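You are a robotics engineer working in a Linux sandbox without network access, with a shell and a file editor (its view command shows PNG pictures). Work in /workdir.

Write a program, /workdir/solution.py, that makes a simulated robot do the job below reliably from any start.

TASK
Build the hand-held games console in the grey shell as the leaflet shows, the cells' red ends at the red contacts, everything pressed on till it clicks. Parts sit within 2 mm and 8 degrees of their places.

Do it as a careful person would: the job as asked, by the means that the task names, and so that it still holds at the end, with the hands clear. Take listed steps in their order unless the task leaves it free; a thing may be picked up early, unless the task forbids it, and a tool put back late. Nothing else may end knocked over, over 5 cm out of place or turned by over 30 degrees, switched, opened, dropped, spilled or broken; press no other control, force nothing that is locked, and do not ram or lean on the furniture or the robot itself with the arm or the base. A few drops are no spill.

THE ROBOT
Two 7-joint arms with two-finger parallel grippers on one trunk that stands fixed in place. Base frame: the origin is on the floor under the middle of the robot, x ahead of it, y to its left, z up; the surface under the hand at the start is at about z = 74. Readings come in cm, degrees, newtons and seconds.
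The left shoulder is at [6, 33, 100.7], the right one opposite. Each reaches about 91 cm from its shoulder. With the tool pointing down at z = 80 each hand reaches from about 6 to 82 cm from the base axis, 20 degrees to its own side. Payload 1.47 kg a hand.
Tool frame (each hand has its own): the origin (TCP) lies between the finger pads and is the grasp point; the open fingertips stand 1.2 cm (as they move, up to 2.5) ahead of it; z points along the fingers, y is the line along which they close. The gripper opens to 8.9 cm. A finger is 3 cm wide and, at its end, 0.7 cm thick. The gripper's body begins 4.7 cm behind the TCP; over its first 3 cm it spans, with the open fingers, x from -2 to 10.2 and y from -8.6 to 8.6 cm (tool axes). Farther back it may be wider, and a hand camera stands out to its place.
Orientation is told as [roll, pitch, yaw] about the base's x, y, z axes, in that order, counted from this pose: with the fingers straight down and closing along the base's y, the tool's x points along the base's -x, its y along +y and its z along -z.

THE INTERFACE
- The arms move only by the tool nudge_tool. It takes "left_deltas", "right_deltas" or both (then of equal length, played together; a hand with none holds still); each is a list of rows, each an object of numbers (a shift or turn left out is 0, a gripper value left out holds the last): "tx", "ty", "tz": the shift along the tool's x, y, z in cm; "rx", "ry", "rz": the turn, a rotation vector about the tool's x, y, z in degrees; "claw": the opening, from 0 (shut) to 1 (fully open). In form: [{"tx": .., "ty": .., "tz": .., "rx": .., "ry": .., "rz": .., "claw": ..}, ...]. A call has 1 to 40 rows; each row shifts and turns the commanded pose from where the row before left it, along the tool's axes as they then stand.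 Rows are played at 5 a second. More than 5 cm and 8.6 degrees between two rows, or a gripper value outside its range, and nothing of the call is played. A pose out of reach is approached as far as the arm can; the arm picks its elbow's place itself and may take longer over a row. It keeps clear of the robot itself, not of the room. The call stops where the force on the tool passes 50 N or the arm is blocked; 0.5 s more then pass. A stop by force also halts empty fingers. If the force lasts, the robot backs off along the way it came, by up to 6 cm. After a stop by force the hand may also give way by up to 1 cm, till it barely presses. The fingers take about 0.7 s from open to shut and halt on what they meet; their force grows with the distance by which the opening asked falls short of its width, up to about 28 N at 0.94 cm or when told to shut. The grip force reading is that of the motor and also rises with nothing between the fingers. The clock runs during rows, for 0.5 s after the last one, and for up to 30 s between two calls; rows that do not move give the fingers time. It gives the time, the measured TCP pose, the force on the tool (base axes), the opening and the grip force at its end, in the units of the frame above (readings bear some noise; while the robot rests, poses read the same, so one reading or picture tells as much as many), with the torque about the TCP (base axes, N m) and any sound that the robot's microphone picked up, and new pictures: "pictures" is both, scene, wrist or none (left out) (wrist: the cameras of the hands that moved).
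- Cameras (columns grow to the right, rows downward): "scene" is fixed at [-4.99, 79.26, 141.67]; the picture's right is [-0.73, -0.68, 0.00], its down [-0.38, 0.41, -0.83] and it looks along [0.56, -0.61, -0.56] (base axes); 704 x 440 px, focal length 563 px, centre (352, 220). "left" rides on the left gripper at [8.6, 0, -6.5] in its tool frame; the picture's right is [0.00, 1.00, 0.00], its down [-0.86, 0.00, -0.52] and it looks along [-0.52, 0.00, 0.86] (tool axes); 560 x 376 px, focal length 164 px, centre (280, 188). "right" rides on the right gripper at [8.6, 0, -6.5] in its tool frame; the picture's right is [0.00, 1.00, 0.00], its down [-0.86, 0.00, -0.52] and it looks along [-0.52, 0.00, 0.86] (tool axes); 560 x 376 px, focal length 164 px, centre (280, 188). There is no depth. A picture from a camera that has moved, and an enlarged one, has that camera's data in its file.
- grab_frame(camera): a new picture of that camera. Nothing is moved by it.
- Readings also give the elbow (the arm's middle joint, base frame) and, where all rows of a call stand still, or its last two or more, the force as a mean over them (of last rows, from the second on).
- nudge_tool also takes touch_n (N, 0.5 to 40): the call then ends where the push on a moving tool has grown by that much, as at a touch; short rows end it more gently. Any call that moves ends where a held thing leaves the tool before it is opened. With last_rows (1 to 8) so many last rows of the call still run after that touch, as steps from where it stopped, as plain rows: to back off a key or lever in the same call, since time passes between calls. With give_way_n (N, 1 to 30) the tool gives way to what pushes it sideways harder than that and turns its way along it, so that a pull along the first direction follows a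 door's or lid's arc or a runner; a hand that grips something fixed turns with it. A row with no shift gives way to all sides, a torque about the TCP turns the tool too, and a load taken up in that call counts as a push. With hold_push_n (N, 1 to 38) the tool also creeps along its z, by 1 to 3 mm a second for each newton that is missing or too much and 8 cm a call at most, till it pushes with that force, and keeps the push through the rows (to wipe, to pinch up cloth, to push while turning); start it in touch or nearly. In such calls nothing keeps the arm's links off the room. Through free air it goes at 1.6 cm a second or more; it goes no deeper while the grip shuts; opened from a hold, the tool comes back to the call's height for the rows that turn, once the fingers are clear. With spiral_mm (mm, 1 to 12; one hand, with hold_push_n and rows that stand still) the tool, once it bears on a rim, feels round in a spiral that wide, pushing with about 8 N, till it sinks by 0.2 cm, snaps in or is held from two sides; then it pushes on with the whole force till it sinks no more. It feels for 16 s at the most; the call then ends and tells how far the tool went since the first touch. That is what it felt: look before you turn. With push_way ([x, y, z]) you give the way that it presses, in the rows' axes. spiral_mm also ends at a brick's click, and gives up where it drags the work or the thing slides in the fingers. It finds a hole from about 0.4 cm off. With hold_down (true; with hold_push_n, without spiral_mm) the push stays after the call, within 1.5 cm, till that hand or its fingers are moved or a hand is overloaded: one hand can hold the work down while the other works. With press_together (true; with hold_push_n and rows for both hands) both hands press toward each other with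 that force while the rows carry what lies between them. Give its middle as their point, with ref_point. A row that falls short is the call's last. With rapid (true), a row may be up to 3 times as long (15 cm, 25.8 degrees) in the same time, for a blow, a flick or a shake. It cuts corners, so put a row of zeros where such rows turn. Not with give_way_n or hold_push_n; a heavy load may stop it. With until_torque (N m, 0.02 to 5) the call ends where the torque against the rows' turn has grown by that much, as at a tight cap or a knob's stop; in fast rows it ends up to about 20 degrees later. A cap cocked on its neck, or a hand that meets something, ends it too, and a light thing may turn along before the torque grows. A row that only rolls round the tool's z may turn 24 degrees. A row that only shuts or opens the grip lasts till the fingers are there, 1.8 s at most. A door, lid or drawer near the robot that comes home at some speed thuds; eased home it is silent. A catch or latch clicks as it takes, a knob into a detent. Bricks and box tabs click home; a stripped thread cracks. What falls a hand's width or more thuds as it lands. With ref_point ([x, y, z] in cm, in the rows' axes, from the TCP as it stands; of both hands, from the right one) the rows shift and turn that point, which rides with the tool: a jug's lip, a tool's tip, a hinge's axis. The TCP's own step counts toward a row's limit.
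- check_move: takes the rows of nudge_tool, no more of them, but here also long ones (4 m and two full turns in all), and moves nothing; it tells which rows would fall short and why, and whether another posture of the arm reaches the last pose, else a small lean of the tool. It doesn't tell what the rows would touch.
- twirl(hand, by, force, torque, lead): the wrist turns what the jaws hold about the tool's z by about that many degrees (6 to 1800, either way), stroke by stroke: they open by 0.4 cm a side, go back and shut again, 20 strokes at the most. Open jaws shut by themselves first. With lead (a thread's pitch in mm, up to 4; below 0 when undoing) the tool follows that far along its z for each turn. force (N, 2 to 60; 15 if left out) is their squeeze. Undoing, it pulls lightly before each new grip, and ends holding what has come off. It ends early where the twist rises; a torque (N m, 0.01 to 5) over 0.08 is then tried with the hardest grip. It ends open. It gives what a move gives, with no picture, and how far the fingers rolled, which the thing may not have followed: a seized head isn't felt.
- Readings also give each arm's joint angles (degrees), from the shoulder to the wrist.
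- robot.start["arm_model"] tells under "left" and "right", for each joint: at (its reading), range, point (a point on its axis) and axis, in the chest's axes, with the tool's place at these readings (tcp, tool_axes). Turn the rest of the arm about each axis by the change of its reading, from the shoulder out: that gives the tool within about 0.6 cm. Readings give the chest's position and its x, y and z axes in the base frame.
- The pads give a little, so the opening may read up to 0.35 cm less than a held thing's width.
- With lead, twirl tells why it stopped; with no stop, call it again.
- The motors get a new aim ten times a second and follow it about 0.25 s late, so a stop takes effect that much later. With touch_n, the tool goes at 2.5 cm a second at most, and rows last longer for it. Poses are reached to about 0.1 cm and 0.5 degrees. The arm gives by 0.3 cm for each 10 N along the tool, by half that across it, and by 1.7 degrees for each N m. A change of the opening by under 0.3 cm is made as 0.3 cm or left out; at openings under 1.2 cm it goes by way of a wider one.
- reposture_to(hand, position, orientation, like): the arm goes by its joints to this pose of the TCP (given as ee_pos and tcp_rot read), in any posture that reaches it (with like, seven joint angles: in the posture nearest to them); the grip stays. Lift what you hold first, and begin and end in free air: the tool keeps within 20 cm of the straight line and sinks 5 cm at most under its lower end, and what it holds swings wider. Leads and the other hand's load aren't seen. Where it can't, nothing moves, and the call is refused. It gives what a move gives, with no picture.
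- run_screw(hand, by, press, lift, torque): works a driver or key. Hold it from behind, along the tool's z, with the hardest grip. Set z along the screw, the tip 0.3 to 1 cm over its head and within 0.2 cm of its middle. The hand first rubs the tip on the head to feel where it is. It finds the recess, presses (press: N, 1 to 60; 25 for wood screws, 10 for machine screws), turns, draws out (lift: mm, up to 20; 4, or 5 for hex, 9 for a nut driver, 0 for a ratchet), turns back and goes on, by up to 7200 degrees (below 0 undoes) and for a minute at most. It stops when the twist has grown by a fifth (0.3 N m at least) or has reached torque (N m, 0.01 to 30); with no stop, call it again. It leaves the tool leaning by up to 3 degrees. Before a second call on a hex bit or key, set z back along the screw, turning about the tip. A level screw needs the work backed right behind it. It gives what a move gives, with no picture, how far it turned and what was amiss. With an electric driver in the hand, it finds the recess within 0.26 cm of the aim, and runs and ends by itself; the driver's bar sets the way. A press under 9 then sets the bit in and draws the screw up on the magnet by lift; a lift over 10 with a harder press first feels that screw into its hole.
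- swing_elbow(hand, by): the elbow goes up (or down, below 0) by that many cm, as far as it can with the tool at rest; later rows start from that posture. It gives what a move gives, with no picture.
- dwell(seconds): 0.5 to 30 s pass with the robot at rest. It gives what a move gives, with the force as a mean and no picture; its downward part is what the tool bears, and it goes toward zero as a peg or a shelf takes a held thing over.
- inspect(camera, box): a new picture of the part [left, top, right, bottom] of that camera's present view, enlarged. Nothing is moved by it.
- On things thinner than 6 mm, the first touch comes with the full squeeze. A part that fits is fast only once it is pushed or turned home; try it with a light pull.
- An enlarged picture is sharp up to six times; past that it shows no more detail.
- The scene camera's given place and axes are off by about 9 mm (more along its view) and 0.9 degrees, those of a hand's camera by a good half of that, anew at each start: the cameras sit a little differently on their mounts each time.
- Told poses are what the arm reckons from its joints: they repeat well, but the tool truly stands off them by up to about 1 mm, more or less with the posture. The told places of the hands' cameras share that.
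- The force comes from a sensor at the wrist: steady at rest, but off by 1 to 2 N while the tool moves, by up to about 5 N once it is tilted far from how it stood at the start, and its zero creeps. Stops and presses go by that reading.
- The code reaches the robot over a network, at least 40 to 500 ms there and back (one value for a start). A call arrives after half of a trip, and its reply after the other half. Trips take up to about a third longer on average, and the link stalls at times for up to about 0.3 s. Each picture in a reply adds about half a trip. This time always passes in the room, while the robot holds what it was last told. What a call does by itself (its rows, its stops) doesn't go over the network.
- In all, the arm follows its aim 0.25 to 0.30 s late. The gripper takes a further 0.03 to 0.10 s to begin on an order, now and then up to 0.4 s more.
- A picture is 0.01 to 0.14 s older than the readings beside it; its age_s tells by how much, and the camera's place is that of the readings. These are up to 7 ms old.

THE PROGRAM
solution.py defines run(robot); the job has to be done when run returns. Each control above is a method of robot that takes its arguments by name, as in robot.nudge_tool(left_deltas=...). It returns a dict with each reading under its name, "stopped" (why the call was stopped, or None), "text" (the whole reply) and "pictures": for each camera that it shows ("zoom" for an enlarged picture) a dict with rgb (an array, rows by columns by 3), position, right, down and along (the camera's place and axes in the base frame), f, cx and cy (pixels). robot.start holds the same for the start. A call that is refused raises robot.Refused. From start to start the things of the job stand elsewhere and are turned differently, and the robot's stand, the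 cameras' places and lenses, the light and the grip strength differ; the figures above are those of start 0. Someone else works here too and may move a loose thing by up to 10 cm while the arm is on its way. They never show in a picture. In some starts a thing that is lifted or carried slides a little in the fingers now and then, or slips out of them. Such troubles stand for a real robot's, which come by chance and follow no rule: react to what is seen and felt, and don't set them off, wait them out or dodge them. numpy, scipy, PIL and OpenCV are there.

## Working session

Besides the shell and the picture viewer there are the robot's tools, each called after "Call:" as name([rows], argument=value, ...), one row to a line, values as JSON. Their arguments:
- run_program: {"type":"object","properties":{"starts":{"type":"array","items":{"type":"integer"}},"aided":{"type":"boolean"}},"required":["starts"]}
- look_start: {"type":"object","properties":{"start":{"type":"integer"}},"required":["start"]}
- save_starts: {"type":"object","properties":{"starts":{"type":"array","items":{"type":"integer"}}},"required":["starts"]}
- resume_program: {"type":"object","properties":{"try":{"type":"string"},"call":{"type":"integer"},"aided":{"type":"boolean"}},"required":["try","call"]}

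Start 0 reads:
time: 0.0
left_ee_pos: [44.53, 12.65, 106.11]
left_tcp_rot: [0.0, 0.1, 0.0]
left_wrist_force: [0.0, 0.0, 0.0]
left_torque: [0.0, 0.0, 0.0]
left_finger_gap: 8.89
left_grasp_force: 0.2
left_joint angles: [41.0, -8.7, -12.1, 110.7, -1.8, 77.9, -150.6]
left_elbow: [7.2, 33.4, 130.39]
right_ee_pos: [43.81, -27.18, 102.06]
right_tcp_rot: [0.0, 0.0, 0.0]
right_wrist_force: [0.0, 0.0, 0.0]
right_torque: [0.0, 0.0, 0.0]
right_finger_gap: 8.89
right_grasp_force: 0.1
right_joint angles: [38.7, -20.8, -25.9, 126.6, -9.3, 72.5, -162.9]
right_elbow: [2.8, -38.5, 129.81]
chest position: [-0.01, 0.02, 100.69]
chest axes: [[1.0, -0.0002, 0.0], [0.0002, 1.0, 0.0], [0.0, 0.0, 1.0]]
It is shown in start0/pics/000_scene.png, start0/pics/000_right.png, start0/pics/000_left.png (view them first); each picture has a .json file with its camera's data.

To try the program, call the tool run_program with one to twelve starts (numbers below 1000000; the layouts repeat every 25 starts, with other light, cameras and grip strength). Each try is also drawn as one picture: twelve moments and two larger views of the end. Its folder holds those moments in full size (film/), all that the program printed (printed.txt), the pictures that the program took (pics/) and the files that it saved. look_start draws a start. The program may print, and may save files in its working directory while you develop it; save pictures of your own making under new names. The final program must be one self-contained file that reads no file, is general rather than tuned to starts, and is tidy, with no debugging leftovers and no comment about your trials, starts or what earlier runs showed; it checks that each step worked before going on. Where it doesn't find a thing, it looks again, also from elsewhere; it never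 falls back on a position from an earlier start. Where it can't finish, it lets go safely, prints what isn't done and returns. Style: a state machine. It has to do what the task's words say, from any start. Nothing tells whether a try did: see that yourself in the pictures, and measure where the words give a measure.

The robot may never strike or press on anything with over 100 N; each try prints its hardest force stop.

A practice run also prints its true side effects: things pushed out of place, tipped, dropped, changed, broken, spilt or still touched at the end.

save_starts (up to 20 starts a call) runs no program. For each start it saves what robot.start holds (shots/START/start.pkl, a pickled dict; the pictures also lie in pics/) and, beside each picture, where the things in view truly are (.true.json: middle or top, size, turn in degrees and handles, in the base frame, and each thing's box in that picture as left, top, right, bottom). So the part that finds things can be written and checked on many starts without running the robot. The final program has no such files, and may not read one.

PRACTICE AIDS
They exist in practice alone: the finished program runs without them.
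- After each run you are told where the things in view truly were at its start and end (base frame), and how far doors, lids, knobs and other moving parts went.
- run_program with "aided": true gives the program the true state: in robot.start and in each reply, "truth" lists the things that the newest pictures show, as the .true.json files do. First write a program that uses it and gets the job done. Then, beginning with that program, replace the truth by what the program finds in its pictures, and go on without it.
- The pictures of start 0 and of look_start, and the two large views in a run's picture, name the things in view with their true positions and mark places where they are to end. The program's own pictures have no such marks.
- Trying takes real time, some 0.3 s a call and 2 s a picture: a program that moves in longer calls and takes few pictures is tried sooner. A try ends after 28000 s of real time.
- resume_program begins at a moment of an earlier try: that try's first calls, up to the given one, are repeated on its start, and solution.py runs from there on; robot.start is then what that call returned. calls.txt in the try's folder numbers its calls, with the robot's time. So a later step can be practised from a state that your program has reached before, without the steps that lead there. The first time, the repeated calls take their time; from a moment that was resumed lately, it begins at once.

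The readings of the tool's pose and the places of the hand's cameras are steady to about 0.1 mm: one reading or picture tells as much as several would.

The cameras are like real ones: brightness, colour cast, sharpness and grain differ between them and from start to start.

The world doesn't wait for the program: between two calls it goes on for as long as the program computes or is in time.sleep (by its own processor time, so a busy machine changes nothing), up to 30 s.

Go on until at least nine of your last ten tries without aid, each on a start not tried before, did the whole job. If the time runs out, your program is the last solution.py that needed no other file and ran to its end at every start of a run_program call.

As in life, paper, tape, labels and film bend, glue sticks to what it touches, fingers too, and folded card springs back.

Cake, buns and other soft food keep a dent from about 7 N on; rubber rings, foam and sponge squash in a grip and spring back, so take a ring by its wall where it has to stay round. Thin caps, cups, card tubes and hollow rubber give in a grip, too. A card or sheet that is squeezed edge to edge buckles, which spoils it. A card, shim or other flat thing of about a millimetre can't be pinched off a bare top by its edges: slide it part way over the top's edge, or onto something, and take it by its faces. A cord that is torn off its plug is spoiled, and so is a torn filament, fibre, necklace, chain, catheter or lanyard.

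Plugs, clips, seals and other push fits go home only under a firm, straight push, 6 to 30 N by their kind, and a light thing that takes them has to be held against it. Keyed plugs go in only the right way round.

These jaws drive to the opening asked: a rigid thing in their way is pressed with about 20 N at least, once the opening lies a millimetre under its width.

```bash
cd /workdir; ls -laR . | head -50; cat start0/pics/*.json; nproc; free -g; python3 -V
```

```text
.:
total 16
drwxr-xr-x  4 agent agent 4096 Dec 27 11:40 .
drwxr-xr-x 22 root  root  4096 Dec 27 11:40 ..
drwxr-xr-x  2 agent agent 4096 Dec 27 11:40 pics
drwxr-xr-x  3 agent agent 4096 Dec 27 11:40 start0

./pics:
total 8
drwxr-xr-x 2 agent agent 4096 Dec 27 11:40 .
drwxr-xr-x 4 agent agent 4096 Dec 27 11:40 ..

./start0:
total 12
drwxr-xr-x 3 agent agent 4096 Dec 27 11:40 .
drwxr-xr-x 4 agent agent 4096 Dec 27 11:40 ..
drwxr-xr-x 2 agent agent 4096 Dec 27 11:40 pics

./start0/pics:
total 948
drwxr-xr-x 2 agent agent   4096 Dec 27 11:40 .
drwxr-xr-x 3 agent agent   4096 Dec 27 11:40 ..
-rw-r--r-- 1 agent agent    195 Jan  1  1970 000_left.json
-rw-r--r-- 1 agent agent 289747 Jan  1  1970 000_left.png
-rw-r--r-- 1 agent agent    196 Jan  1  1970 000_right.json
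-rw-r--r-- 1 agent agent 240997 Jan  1  1970 000_right.png
-rw-r--r-- 1 agent agent    197 Jan  1  1970 000_scene.json
-rw-r--r-- 1 agent agent 417680 Jan  1  1970 000_scene.png
{"position": [35.79, 12.55, 112.59], "right": [-0.0002, 1.0, -0.0003], "down": [0.8576, 0.0002, 0.5142], "along": [0.5142, -0.0001, -0.8576], "f": 164.0, "cx": 280.0, "cy": 188.0, "age_s": 0.112}{"position": [35.15, -27.23, 108.58], "right": [-0.0001, 1.0, -0.0003], "down": [0.8569, 0.0003, 0.5155], "along": [0.5155, -0.0003, -0.8569], "f": 164.0, "cx": 280.0, "cy": 188.0, "age_s": 0.101}{"position": [-4.99, 79.26, 141.67], "right": [-0.7333, -0.6799, 0.0], "down": [-0.3817, 0.4116, -0.8276], "along": [0.5627, -0.6068, -0.5613], "f": 563.2, "cx": 352.0, "cy": 220.0, "age_s": 0.103}2
               total        used        free      shared  buff/cache   available
Mem:               3           0           3           0           0           3
Swap:              0           0           0
Python 3.13.15
```

View /workdir/start0/pics/000_scene.png

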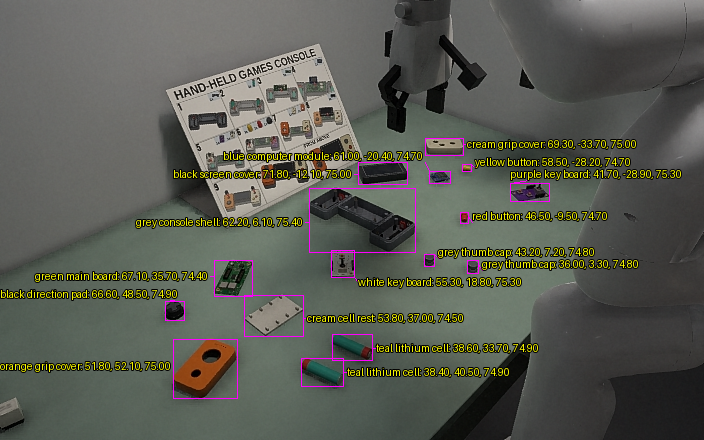

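View /workdir/start0/pics/000_right.png

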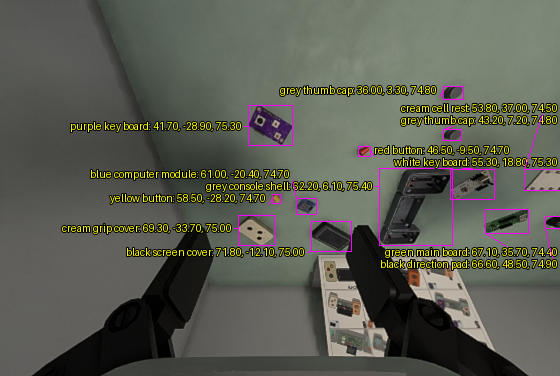

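View /workdir/start0/pics/000_left.png

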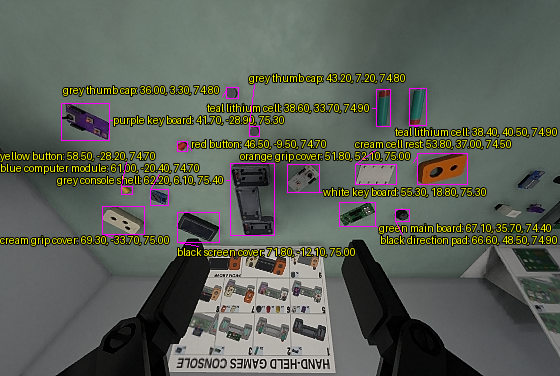

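Call:
save_starts(starts=[0,1,2,3,4,5,6,7,8,9,10,11])

```text
shots/0: start.pkl, pics/000_scene.true.json, pics/000_right.true.json, pics/000_left.true.json
shots/1: start.pkl, pics/000_scene.true.json, pics/000_right.true.json, pics/000_left.true.json
shots/2: start.pkl, pics/000_scene.true.json, pics/000_right.true.json, pics/000_left.true.json
shots/3: start.pkl, pics/000_scene.true.json, pics/000_right.true.json, pics/000_left.true.json
shots/4: start.pkl, pics/000_scene.true.json, pics/000_right.true.json, pics/000_left.true.json
shots/5: start.pkl, pics/000_scene.true.json, pics/000_right.true.json, pics/000_left.true.json
shots/6: start.pkl, pics/000_scene.true.json, pics/000_right.true.json, pics/000_left.true.json
shots/7: start.pkl, pics/000_scene.true.json, pics/000_right.true.json, pics/000_left.true.json
shots/8: start.pkl, pics/000_scene.true.json, pics/000_right.true.json, pics/000_left.true.json
shots/9: start.pkl, pics/000_scene.true.json, pics/000_right.true.json, pics/000_left.true.json
shots/10: start.pkl, pics/000_scene.true.json, pics/000_right.true.json, pics/000_left.true.json
shots/11: start.pkl, pics/000_scene.true.json, pics/000_right.true.json, pics/000_left.true.json
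```

Call:
look_start(start=1)

```text
time: 0.0
left_ee_pos: [48.05, 9.43, 103.92]
left_tcp_rot: [0.0, 0.0, 0.0]
left_wrist_force: [0.0, 0.0, 0.0]
left_torque: [0.0, 0.0, 0.0]
left_finger_gap: 8.88
left_grasp_force: 0.1
left_joint angles: [23.6, 0.5, 5.7, 104.4, -0.1, 75.1, -150.7]
left_elbow: [10.79, 30.31, 129.9]
right_ee_pos: [40.57, -22.3, 103.86]
right_tcp_rot: [0.0, 0.0, 0.0]
right_wrist_force: [0.0, 0.0, 0.0]
right_torque: [0.0, 0.0, 0.0]
right_finger_gap: 8.88
right_grasp_force: 0.1
right_joint angles: [54.1, -27.0, -30.0, 127.1, -13.5, 77.1, -150.0]
right_elbow: [2.67, -41.99, 128.9]
chest position: [0.01, 0.0, 100.7]
chest axes: [[1.0, 0.0, 0.0], [0.0, 1.0, 0.0], [0.0, 0.0, 1.0]]
pictures: runs/002_start1/pics/000_scene.png, runs/002_start1/pics/000_right.png, runs/002_start1/pics/000_left.png
```

```bash
cd /workdir; ls -R shots/0 runs; cat shots/0/pics/000_scene.true.json; echo; cat shots/0/pics/000_left.true.json | head -c 3000; python3 -c "
import pickle
d=pickle.load(open('shots/0/start.pkl','rb'))
for k,v in d.items():
    if k!='pictures': print(k,repr(v))
print({k:{a:(b.shape if hasattr(b,'shape') else b) for a,b in v.items()} for k,v in d['pictures'].items()})
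"; pip list 2>/dev/null
```

```text
runs:
002_start1

runs/002_start1:
pics

runs/002_start1/pics:
000_left.json
000_left.png
000_right.json
000_right.png
000_scene.json
000_scene.png

shots/0:
pics
start.pkl

shots/0/pics:
000_left.json
000_left.png
000_left.true.json
000_right.json
000_right.png
000_right.true.json
000_scene.json
000_scene.png
000_scene.true.json
{"time_s": 0.0, "things": [{"name": "grey console shell", "centre": [62.2, 6.1, 75.4], "size": [22.6, 9.2, 2.8], "yaw": -177.0, "tilt": 0, "foot_top_z": [74.0, 76.8], "box": [309, 188, 415, 252]}, {"name": "green main board", "centre": [67.1, 35.7, 74.4], "size": [9.6, 4.6, 0.9], "yaw": 126.0, "tilt": 0, "foot_top_z": [74.0, 74.9], "box": [214, 260, 252, 296]}, {"name": "white key board", "centre": [55.3, 18.8, 75.3], "size": [4.4, 7.8, 2.7], "yaw": 46.0, "tilt": 0, "foot_top_z": [74.0, 76.7], "box": [331, 250, 354, 277]}, {"name": "purple key board", "centre": [41.7, -28.9, 75.3], "size": [4.4, 7.8, 2.7], "yaw": 150.0, "tilt": 0, "foot_top_z": [74.0, 76.7], "box": [510, 183, 549, 201]}, {"name": "teal lithium cell", "centre": [38.4, 40.5, 74.9], "size": [1.8, 6.5, 1.8], "yaw": -76.0, "tilt": 0, "foot_top_z": [74.0, 75.8], "box": [301, 358, 343, 386]}, {"name": "teal lithium cell", "centre": [38.6, 33.7, 74.9], "size": [1.8, 6.5, 1.8], "yaw": 102.0, "tilt": 0, "foot_top_z": [74.0, 75.8], "box": [332, 334, 372, 360]}, {"name": "blue computer module", "centre": [61.0, -20.4, 74.7], "size": [4.0, 3.6, 1.3], "yaw": -119.0, "tilt": 0, "foot_top_z": [74.0, 75.3], "box": [429, 171, 450, 183]}, {"name": "black direction pad", "centre": [66.6, 48.5, 74.9], "size": [3.2, 3.2, 1.9], "yaw": -106.0, "tilt": 0, "foot_top_z": [74.0, 75.9], "box": [165, 301, 184, 320]}, {"name": "red button", "centre": [46.5, -9.5, 74.7], "size":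 [1.6, 1.6, 1.9], "yaw": 127.0, "tilt": 97, "foot_top_z": [73.8, 75.6], "box": [460, 212, 468, 223]}, {"name": "yellow button", "centre": [58.5, -28.2, 74.7], "size": [1.6, 1.6, 1.9], "yaw": -147.0, "tilt": 97, "foot_top_z": [73.8, 75.6], "box": [462, 164, 471, 171]}, {"name": "orange grip cover", "centre": [51.8, 52.1, 75.0], "size": [5.6, 9.2, 1.9], "yaw": 19.0, "tilt": 0, "foot_top_z": [74.0, 75.9], "box": [173, 339, 237, 398]}, {"name": "cream grip cover", "centre": [69.3, -33.7, 75.0], "size": [5.6, 9.2, 1.9], "yaw": 134.0, "tilt": 0, "foot_top_z": [74.0, 75.9], "box": [425, 138, 463, 155]}, {"name": "black screen cover", "centre": [71.8, -12.1, 75.0], "size": [11.0, 5.8, 1.9], "yaw": -125.0, "tilt": 0, "foot_top_z": [74.0, 75.9], "box": [358, 162, 407, 184]}, {"name": "grey thumb cap", "centre": [36.0, 3.3, 74.8], "size": [2.0, 2.0, 1.6], "yaw": -1.0, "tilt": 0, "foot_top_z": [74.0, 75.6], "box": [467, 260, 478, 273]}, {"name": "grey thumb cap", "centre": [43.2, 7.2, 74.8], "size": [2.0, 2.0, 1.6], "yaw": -162.0, "tilt": 0, "foot_top_z": [74.0, 75.6], "box": [424, 254, 434, 266]}, {"name": "cream cell rest", "centre": [53.8, 37.0, 74.5], "size": [8.4, 5.6, 1.0], "yaw": -90.0, "tilt": 0, "foot_top_z": [74.0, 75.0], "box": [244, 295, 303, 336]}]}
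{"time_s": 0.0, "things": [{"name": "grey console shell", "centre": [62.2, 6.1, 75.4], "size": [22.6, 9.2, 2.8], "yaw": -177.0, "tilt": 0, "foot_top_z": [74.0, 76.8], "box": [230, 163, 274, 235]}, {"name": "green main board", "centre": [67.1, 35.7, 74.4], "size": [9.6, 4.6, 0.9], "yaw": 126.0, "tilt": 0, "foot_top_z": [74.0, 74.9], "box": [339, 202, 375, 226]}, {"name": "white key board", "centre": [55.3, 18.8, 75.3], "size": [4.4, 7.8, 2.7], "yaw": 46.0, "tilt": 0, "foot_top_z": [74.0, 76.7], "box": [287, 164, 319, 192]}, {"name": "purple key board", "centre": [41.7, -28.9, 75.3], "size": [4.4, 7.8, 2.7], "yaw": 150.0, "tilt": 0, "foot_top_z": [74.0, 76.7], "box": [61, 103, 109, 140]}, {"name": "teal lithium cell", "centre": [38.4, 40.5, 74.9], "size": [1.8, 6.5, 1.8], "yaw": -76.0, "tilt": 0, "foot_top_z": [74.0, 75.8], "box": [409, 88, 426, 125]}, {"name": "teal lithium cell", "centre": [38.6, 33.7, 74.9], "size": [1.8, 6.5, 1.8], "yaw": 102.0, "tilt": 0, "foot_top_z": [74.0, 75.8], "box": [376, 89, 390, 126]}, {"name": "blue computer module", "centre": [61.0, -20.4, 74.7], "size": [4.0, 3.6, 1.3], "yaw": -119.0, "tilt": 0, "foot_top_z": [74.0, 75.3], "box": [150, 189, 168, 205]}, {"name": "black direction pad", "centre": [66.6, 48.5, 74.9], "size": [3.2, 3.2, 1.9], "yaw": -106.0, "tilt": 0, "foot_top_z": [74.0, 75.9], "box": [395, 209, 409, 221]}, {"name": "red button", "centre": [46.5, -9.5, 74.7], "size": [1.6, 1.6, 1.9], "yaw": 127.0, "tilt": 97, "foot_top_z": [73.8, 75.6], "box": [177, 141, 187, 151]}, {"name": "yellow button", "centre": [58.5, -28.2, 74.7], "size": [1.6, 1.6, 1.9], "yaw": -147.0, "tilt": 97, "foot_top_z": [73.8, 75.6], "box": [121, 186, 132, 194]}, {"name": "orange grip cover", "centre": [51.8, 52.1, 75.0], "size": [5.6, 9.2, 1.9], "yaw": 19.0,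 "tilt": 0, "foot_top_z": [74.0, 75.9], "box": [417, 153, 467, 184]}, {"name": "cream grip cover", "centre": [69.3, -33.7, 75.0], "size": [5.6, 9.2, 1.9], "yaw": 134.0, "tilt": 0, "foot_top_z": [74.0, 75.9], "box": [102, 206, 144, 234]}, {"name": "black screen cover", "centre": [71.8, -12.1, 75.0], "size": [11.0, 5.8, 1.9], "yaw": -125.0, "tilt": 0, "foot_top_z": [74.0, 75.9], "box": [177, 212, 219, 242]}, {"name": "grey thumb cap", "centre": [36.0, 3.3, 74.8], "size": [2.0, 2.0, 1.6], "yaw": -1.0, "tilt": 0, "foot_top_z": [74.0, 75.6], "box": [226, 87, 238, 98]}, {"name": "grey thumb cap", "centre": [43.2, 7.2, 74.8], "size": [2.0, 2.0, 1.6], "yaw": -162.0, "tilt": 0, "foot_top_z": [74.0, 75.6], "box": [249, 126, 259, 136]}, {"name": "cream cell rest", "centre": [53.8, 37.0, 74.5], "size": [8.4, 5.6, 1.0], "yaw": -90.0, "tilt": 0, "foot_top_z": [74.0, 75.0], "box": [355, 164, 396, 184]}]}stopped None
text 'time: 0.0\nleft_ee_pos: [44.53, 12.65, 106.11]\nleft_tcp_rot: [0.0, 0.1, 0.0]\nleft_wrist_force: [0.0, 0.0, 0.0]\nleft_torque: [0.0, 0.0, 0.0]\nleft_finger_gap: 8.89\nleft_grasp_force: 0.2\nleft_joint angles: [41.0, -8.7, -12.1, 110.7, -1.8, 77.9, -150.6]\nleft_elbow: [7.2, 33.4, 130.39]\nright_ee_pos: [43.81, -27.18, 102.06]\nright_tcp_rot: [0.0, 0.0, 0.0]\nright_wrist_force: [0.0, 0.0, 0.0]\nright_torque: [0.0, 0.0, 0.0]\nright_finger_gap: 8.89\nright_grasp_force: 0.1\nright_joint angles: [38.7, -20.8, -25.9, 126.6, -9.3, 72.5, -162.9]\nright_elbow: [2.8, -38.5, 129.81]\nchest position: [-0.01, 0.02, 100.69]\nchest axes: [[1.0, -0.0002, 0.0], [0.0002, 1.0, 0.0], [0.0, 0.0, 1.0]]'
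time 0.0
left_ee_pos [44.53, 12.65, 106.11]
left_tcp_rot [0.0, 0.1, 0.0]
left_wrist_force [0.0, 0.0, 0.0]
left_torque [0.0, 0.0, 0.0]
left_finger_gap 8.89
left_grasp_force 0.2
left_joint angles [41.0, -8.7, -12.1, 110.7, -1.8, 77.9, -150.6]
left_elbow [7.2, 33.4, 130.39]
right_ee_pos [43.81, -27.18, 102.06]
right_tcp_rot [0.0, 0.0, 0.0]
right_wrist_force [0.0, 0.0, 0.0]
right_torque [0.0, 0.0, 0.0]
right_finger_gap 8.89
right_grasp_force 0.1
right_joint angles [38.7, -20.8, -25.9, 126.6, -9.3, 72.5, -162.9]
right_elbow [2.8, -38.5, 129.81]
chest position [-0.01, 0.02, 100.69]
chest axes [[1.0, -0.0002, 0.0], [0.0002, 1.0, 0.0], [0.0, 0.0, 1.0]]
arm_model {'left': {'at': [41.02, -8.67, -12.13, 110.66, -1.81, 77.93, -150.57], 'range': [[-175.0, 175.0], [-116.0, 118.0], [-175.0, 175.0], [-3.0, 181.0], [-175.0, 175.0], [-95.0, 178.0], [-175.0, 175.0]], 'point': [[6.0, 33.0, 0.0], [6.0, 33.0, 0.0], [2.67, 35.9, 28.97], [7.22, 33.4, 29.74], [37.93, 16.37, 30.09], [37.93, 16.37, 30.09], [44.53, 12.64, 20.37]], 'axis': [[0.0, 0.0, -1.0], [0.6563, 0.7545, 0.0], [0.1137, -0.0989, -0.9886], [0.4849, 0.874, -0.0317], [-0.8515, 0.4801, 0.2109], [0.491, 0.8712, -0.0008], [0.0021, -0.0002, 1.0]], 'slides': [False, False, False, False, False, False, False], 'tcp': [44.5, 12.65, 5.39], 'tool_axes': [[-1.0, -0.0005, 0.0021], [-0.0005, 1.0, 0.0002], [-0.0021, 0.0002, -1.0]]}, 'right': {'at': [38.69, -20.77, -25.88, 126.61, -9.34, 72.48, -162.87], 'range': [[-175.0, 175.0], [-116.0, 118.0], [-175.0, 175.0], [-3.0, 181.0], [-175.0, 175.0], [-95.0, 178.0], [-175.0, 175.0]], 'point': [[6.0, -33.0, 0.0], [6.0, -33.0, 0.0], [-2.11, -39.5, 27.4], [2.77, -38.52, 29.07], [36.55, -29.43, 26.04], [36.55, -29.43, 26.04], [43.81, -27.19, 16.34]], 'axis': [[0.0, 0.0, 1.0], [-0.6251, 0.7805, 0.0], [-0.2768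, -0.2217, 0.935], [-0.244, 0.9574, 0.1548], [0.9112, 0.2809, -0.3014], [-0.2946, 0.9556, 0.0], [-0.0003, -0.0001, -1.0]], 'slides': [False, False, False, False, False, False, False], 'tcp': [43.81, -27.19, 1.36], 'tool_axes': [[-1.0, 0.0, 0.0003], [-0.0001, 1.0, -0.0001], [-0.0003, -0.0001, -1.0]]}}
{'scene': {'position': (3,), 'right': (3,), 'down': (3,), 'along': (3,), 'f': 563.2, 'cx': 352.0, 'cy': 220.0, 'age_s': 0.103, 'rgb': (440, 704, 3)}, 'right': {'position': (3,), 'right': (3,), 'down': (3,), 'along': (3,), 'f': 164.0, 'cx': 280.0, 'cy': 188.0, 'age_s': 0.101, 'rgb': (376, 560, 3)}, 'left': {'position': (3,), 'right': (3,), 'down': (3,), 'along': (3,), 'f': 164.0, 'cx': 280.0, 'cy': 188.0, 'age_s': 0.112, 'rgb': (376, 560, 3)}}
```

View /workdir/runs/002_start1/pics/000_scene.png

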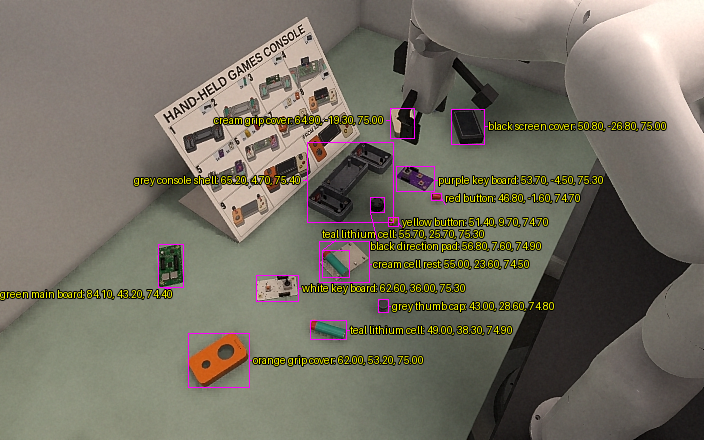

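```bash
cd /workdir; cat > solution.py <<'E'
from PIL import Image
def run(robot):
    def z(cam,box,name):
        r=robot.inspect(camera=cam,box=box)
        p=r['pictures']['zoom']
        print(name,p['rgb'].shape,{k:v for k,v in p.items() if k!='rgb'},r['text'][:300])
        Image.fromarray(p['rgb']).save(name+'.png')
    z('scene',[160,35,380,225],'leaf')
    z('scene',[160,85,260,160],'leaf1')
    z('scene',[230,60,330,135],'leaf2')
    z('scene',[180,130,280,205],'leaf3')
    z('scene',[260,100,370,185],'leaf4')
    z('scene',[200,160,300,225],'leaf5')
    z('scene',[300,180,420,280],'shell')
    z('scene',[160,250,380,400],'parts')
    z('scene',[350,130,560,280],'parts2')
    z('left',[190,240,350,376],'lleaf')
    z('left',[215,155,325,240],'lshell')
E
```

```text
(no output)
```

Call:
run_program(starts=[0], aided=true)

```text
start 0: the program ran to its end; ended at 4 s after 11 calls; force stops 0; side effects: none; picture: runs/003_start0/film.png
truly, at the start (base frame, cm): grey console shell middle [62.2, 6.1, 75.4], turned -177.0 degrees; green main board middle [67.1, 35.7, 74.4], turned 126.0 degrees; white key board middle [55.3, 18.8, 75.3], turned 46.0 degrees; purple key board middle [41.7, -28.9, 75.3], turned 150.0 degrees; teal lithium cell middle [38.4, 40.5, 74.9], turned -76.0 degrees; teal lithium cell middle [38.6, 33.7, 74.9], turned 102.0 degrees; blue computer module middle [61.0, -20.4, 74.7], turned -119.0 degrees; black direction pad middle [66.6, 48.5, 74.9], turned -106.0 degrees; red button middle [46.5, -9.5, 74.7], turned 127.0 degrees; yellow button middle [58.5, -28.2, 74.7], turned -147.0 degrees; orange grip cover middle [51.8, 52.1, 75.0], turned 19.0 degrees; cream grip cover middle [69.3, -33.7, 75.0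], turned 134.0 degrees; black screen cover middle [71.8, -12.1, 75.0], turned -125.0 degrees; grey thumb cap middle [36.0, 3.3, 74.8], turned -1.0 degrees; grey thumb cap middle [43.2, 7.2, 74.8], turned -162.0 degrees; cream cell rest middle [53.8, 37.0, 74.5], turned -90.0 degrees
truly, at the end (base frame, cm): grey console shell middle [62.2, 6.1, 75.4], turned -177.0 degrees; green main board middle [67.1, 35.7, 74.4], turned 126.0 degrees; white key board middle [55.3, 18.8, 75.3], turned 46.0 degrees; purple key board middle [41.7, -28.9, 75.3], turned 150.0 degrees; teal lithium cell middle [38.4, 40.5, 74.9], turned -76.0 degrees; teal lithium cell middle [38.6, 33.7, 74.9], turned 102.0 degrees; blue computer module middle [61.0, -20.4, 74.7], turned -119.0 degrees; black direction pad middle [66.6, 48.5, 74.9], turned -106.0 degrees; red button middle [46.5, -9.5, 74.7], turned 127.0 degrees; yellow button middle [58.5, -28.2, 74.7], turned -147.0 degrees; orange grip cover middle [51.8, 52.1, 75.0], turned 19.0 degrees; cream grip cover middle [69.3, -33.7, 75.0], turned 134.0 degrees; black screen cover middle [71.8, -12.1, 75.0], turned -125.0 degrees; grey thumb cap middle [36.0, 3.3, 74.8], turned -1.0 degrees; grey thumb cap middle [43.2, 7.2, 74.8], turned -162.0 degrees; cream cell rest middle [53.8, 37.0, 74.5], turned -90.0 degrees
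.4, 'cy': 938.7, 'age_s': 0.124} 5.87 times; it has an f, cx and cy of its own
leaf3 (440, 704, 3) {'position': array([ -4.99,  79.26, 141.67]), 'right': array([-0.7333, -0.6799,  0.    ]), 'down': array([-0.3817,  0.4116, -0.8276]), 'along': array([ 0.5627, -0.6068, -0.5613]), 'f': 3304.2, 'cx': 1067.7, 'cy': 528.0, 'age_s': 0.109} 5.87 times; it has an f, cx and cy of its own
leaf4 (440, 704, 3) {'position': array([ -4.99,  79.26, 141.67]), 'right': array([-0.7333, -0.6799,  0.    ]), 'down': array([-0.3817,  0.4116, -0.8276]), 'along': array([ 0.5627, -0.6068, -0.5613]), 'f': 2915.4, 'cx': 543.5, 'cy': 621.2, 'age_s': 0.126} 5.18 times; it has an f, cx and cy of its own
leaf5 (440, 704, 3) {'position': array([ -4.99,  79.26, 141.67]), 'right': array([-0.7333, -0.6799,  0.    ]), 'down': array([-0.3817,  0.4116, -0.8276]), 'along': array([ 0.5627, -0.6068, -0.5613]), 'f': 3812.5, 'cx': 1042.5, 'cy': 406.2, 'age_s': 0.12} 6.77 times; it has an f, cx and cy of its own
shell (440, 704, 3) {'position': array([ -4.99,  79.26, 141.67]), 'right': array([-0.7333, -0.6799,  0.    ]), 'down': array([-0.3817,  0.4116, -0.8276]), 'along': array([ 0.5627, -0.6068, -0.5613]), 'f': 2478.1, 'cx': 316.8, 'cy': 176.0, 'age_s': 0.117} 4.40 times; it has an f, cx and cy of its own
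parts (440, 704, 3) {'position': array([ -4.99,  79.26, 141.67]), 'right': array([-0.7333, -0.6799,  0.    ]), 'down': array([-0.3817,  0.4116, -0.8276]), 'along': array([ 0.5627, -0.6068, -0.5613]), 'f': 1652.1, 'cx': 592.5, 'cy': -88.0, 'age_s': 0.118} 2.93 times; it has an f, cx and cy of its own
parts2 (440, 704, 3) {'position': array([ -4.99,  79.26, 141.67]), 'right': array([-0.7333, -0.6799,  0.    ]), 'down': array([-0.3817,  0.4116, -0.8276]), 'along': array([ 0.5627, -0.6068, -0.5613]), 'f': 1652.1, 'cx': 49.9, 'cy': 264.0, 'age_s': 0.122} 2.93 times; it has an f, cx and cy of its own
lleaf (376, 560, 3) {'position': array([ 35.78,  12.55, 112.59]), 'right': array([-5.e-04,  1.e+00, -2.e-04]), 'down': array([8.576e-01, 4.000e-04, 5.142e-01]), 'along': array([ 0.5142,  0.    , -0.8576]), 'f': 453.5, 'cx': 307.6, 'cy': -143.8, 'age_s': 0.116} 2.77 times; it has an f, cx and cy of its own
lshell (376, 560, 3) {'position': array([ 35.78,  12.55, 112.59]), 'right': array([-5.e-04,  1.e+00, -2.e-04]), 'down': array([8.576e-01, 4.000e-04, 5.142e-01]), 'along': array([ 0.5142,  0.    , -0.8576]), 'f': 725.7, 'cx': 324.2, 'cy': 146.0, 'age_s': 0.109} 4.43 times; it has an f, cx and cy of its own
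```

```bash
cd /workdir; ls -R runs/003_start0; cat runs/003_start0/calls.txt
```

```text
runs/003_start0:
calls.txt
film
film.png
leaf.png
leaf1.png
leaf2.png
leaf3.png
leaf4.png
leaf5.png
lleaf.png
lshell.png
parts.png
parts2.png
pics
printed.txt
shell.png
solution.py

runs/003_start0/film:
00_0s.png
01_0s.png
02_0s.png
03_0s.png
04_0s.png
05_0s.png
06_4s.png
07_4s.png
08_4s.png
09_4s.png
10_4s.png
11_4s.png

runs/003_start0/pics:
000_left.json
000_left.png
000_right.json
000_right.png
000_scene.json
000_scene.png
001_zoom.json
001_zoom.png
002_zoom.json
002_zoom.png
003_zoom.json
003_zoom.png
004_zoom.json
004_zoom.png
005_zoom.json
005_zoom.png
006_zoom.json
006_zoom.png
007_zoom.json
007_zoom.png
008_zoom.json
008_zoom.png
009_zoom.json
009_zoom.png
010_zoom.json
010_zoom.png
011_zoom.json
011_zoom.png
1 0.1 s inspect
2 0.5 s inspect
3 0.8 s inspect
4 1.2 s inspect
5 1.5 s inspect
6 1.9 s inspect
7 2.2 s inspect
8 2.5 s inspect
9 2.9 s inspect
10 3.3 s inspect
11 3.6 s inspect
```

View /workdir/runs/003_start0/film.png

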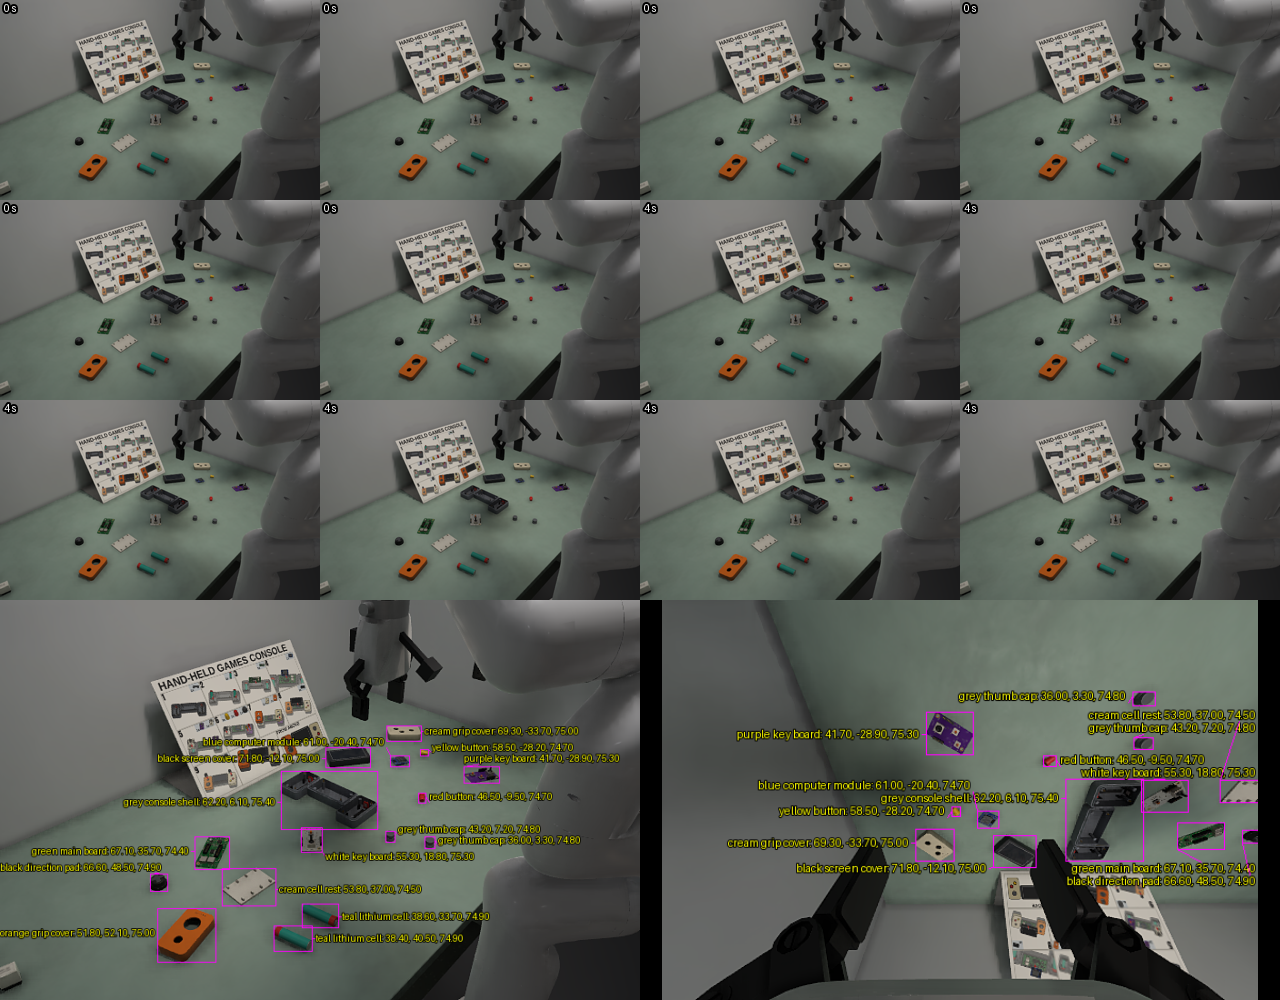

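```bash
cd /workdir; cat > mont.py <<'E'
import sys
from PIL import Image
def mont(out,cols,files,scale=1.0):
    ims=[Image.open(f).convert('RGB') if isinstance(f,str) else Image.fromarray(f) for f in files]
    if scale!=1: ims=[i.resize((int(i.width*scale),int(i.height*scale)),Image.LANCZOS) for i in ims]
    w=max(i.width for i in ims);h=max(i.height for i in ims)
    rows=(len(ims)+cols-1)//cols
    M=Image.new('RGB',(w*cols,h*rows))
    for k,i in enumerate(ims): M.paste(i,((k%cols)*w,(k//cols)*h))
    M.save(out)
if __name__=='__main__':
    mont(sys.argv[1],int(sys.argv[2]),sys.argv[4:],float(sys.argv[3]))
E
mkdir -p v; R=runs/003_start0; python3 mont.py v/a.png 2 1 $R/leaf.png $R/leaf[1-5].png;  python3 mont.py v/b.png 2 1 $R/shell.png $R/parts.png $R/parts2.png $R/lleaf.png $R/lshell.png
```

```text
(no output)
```

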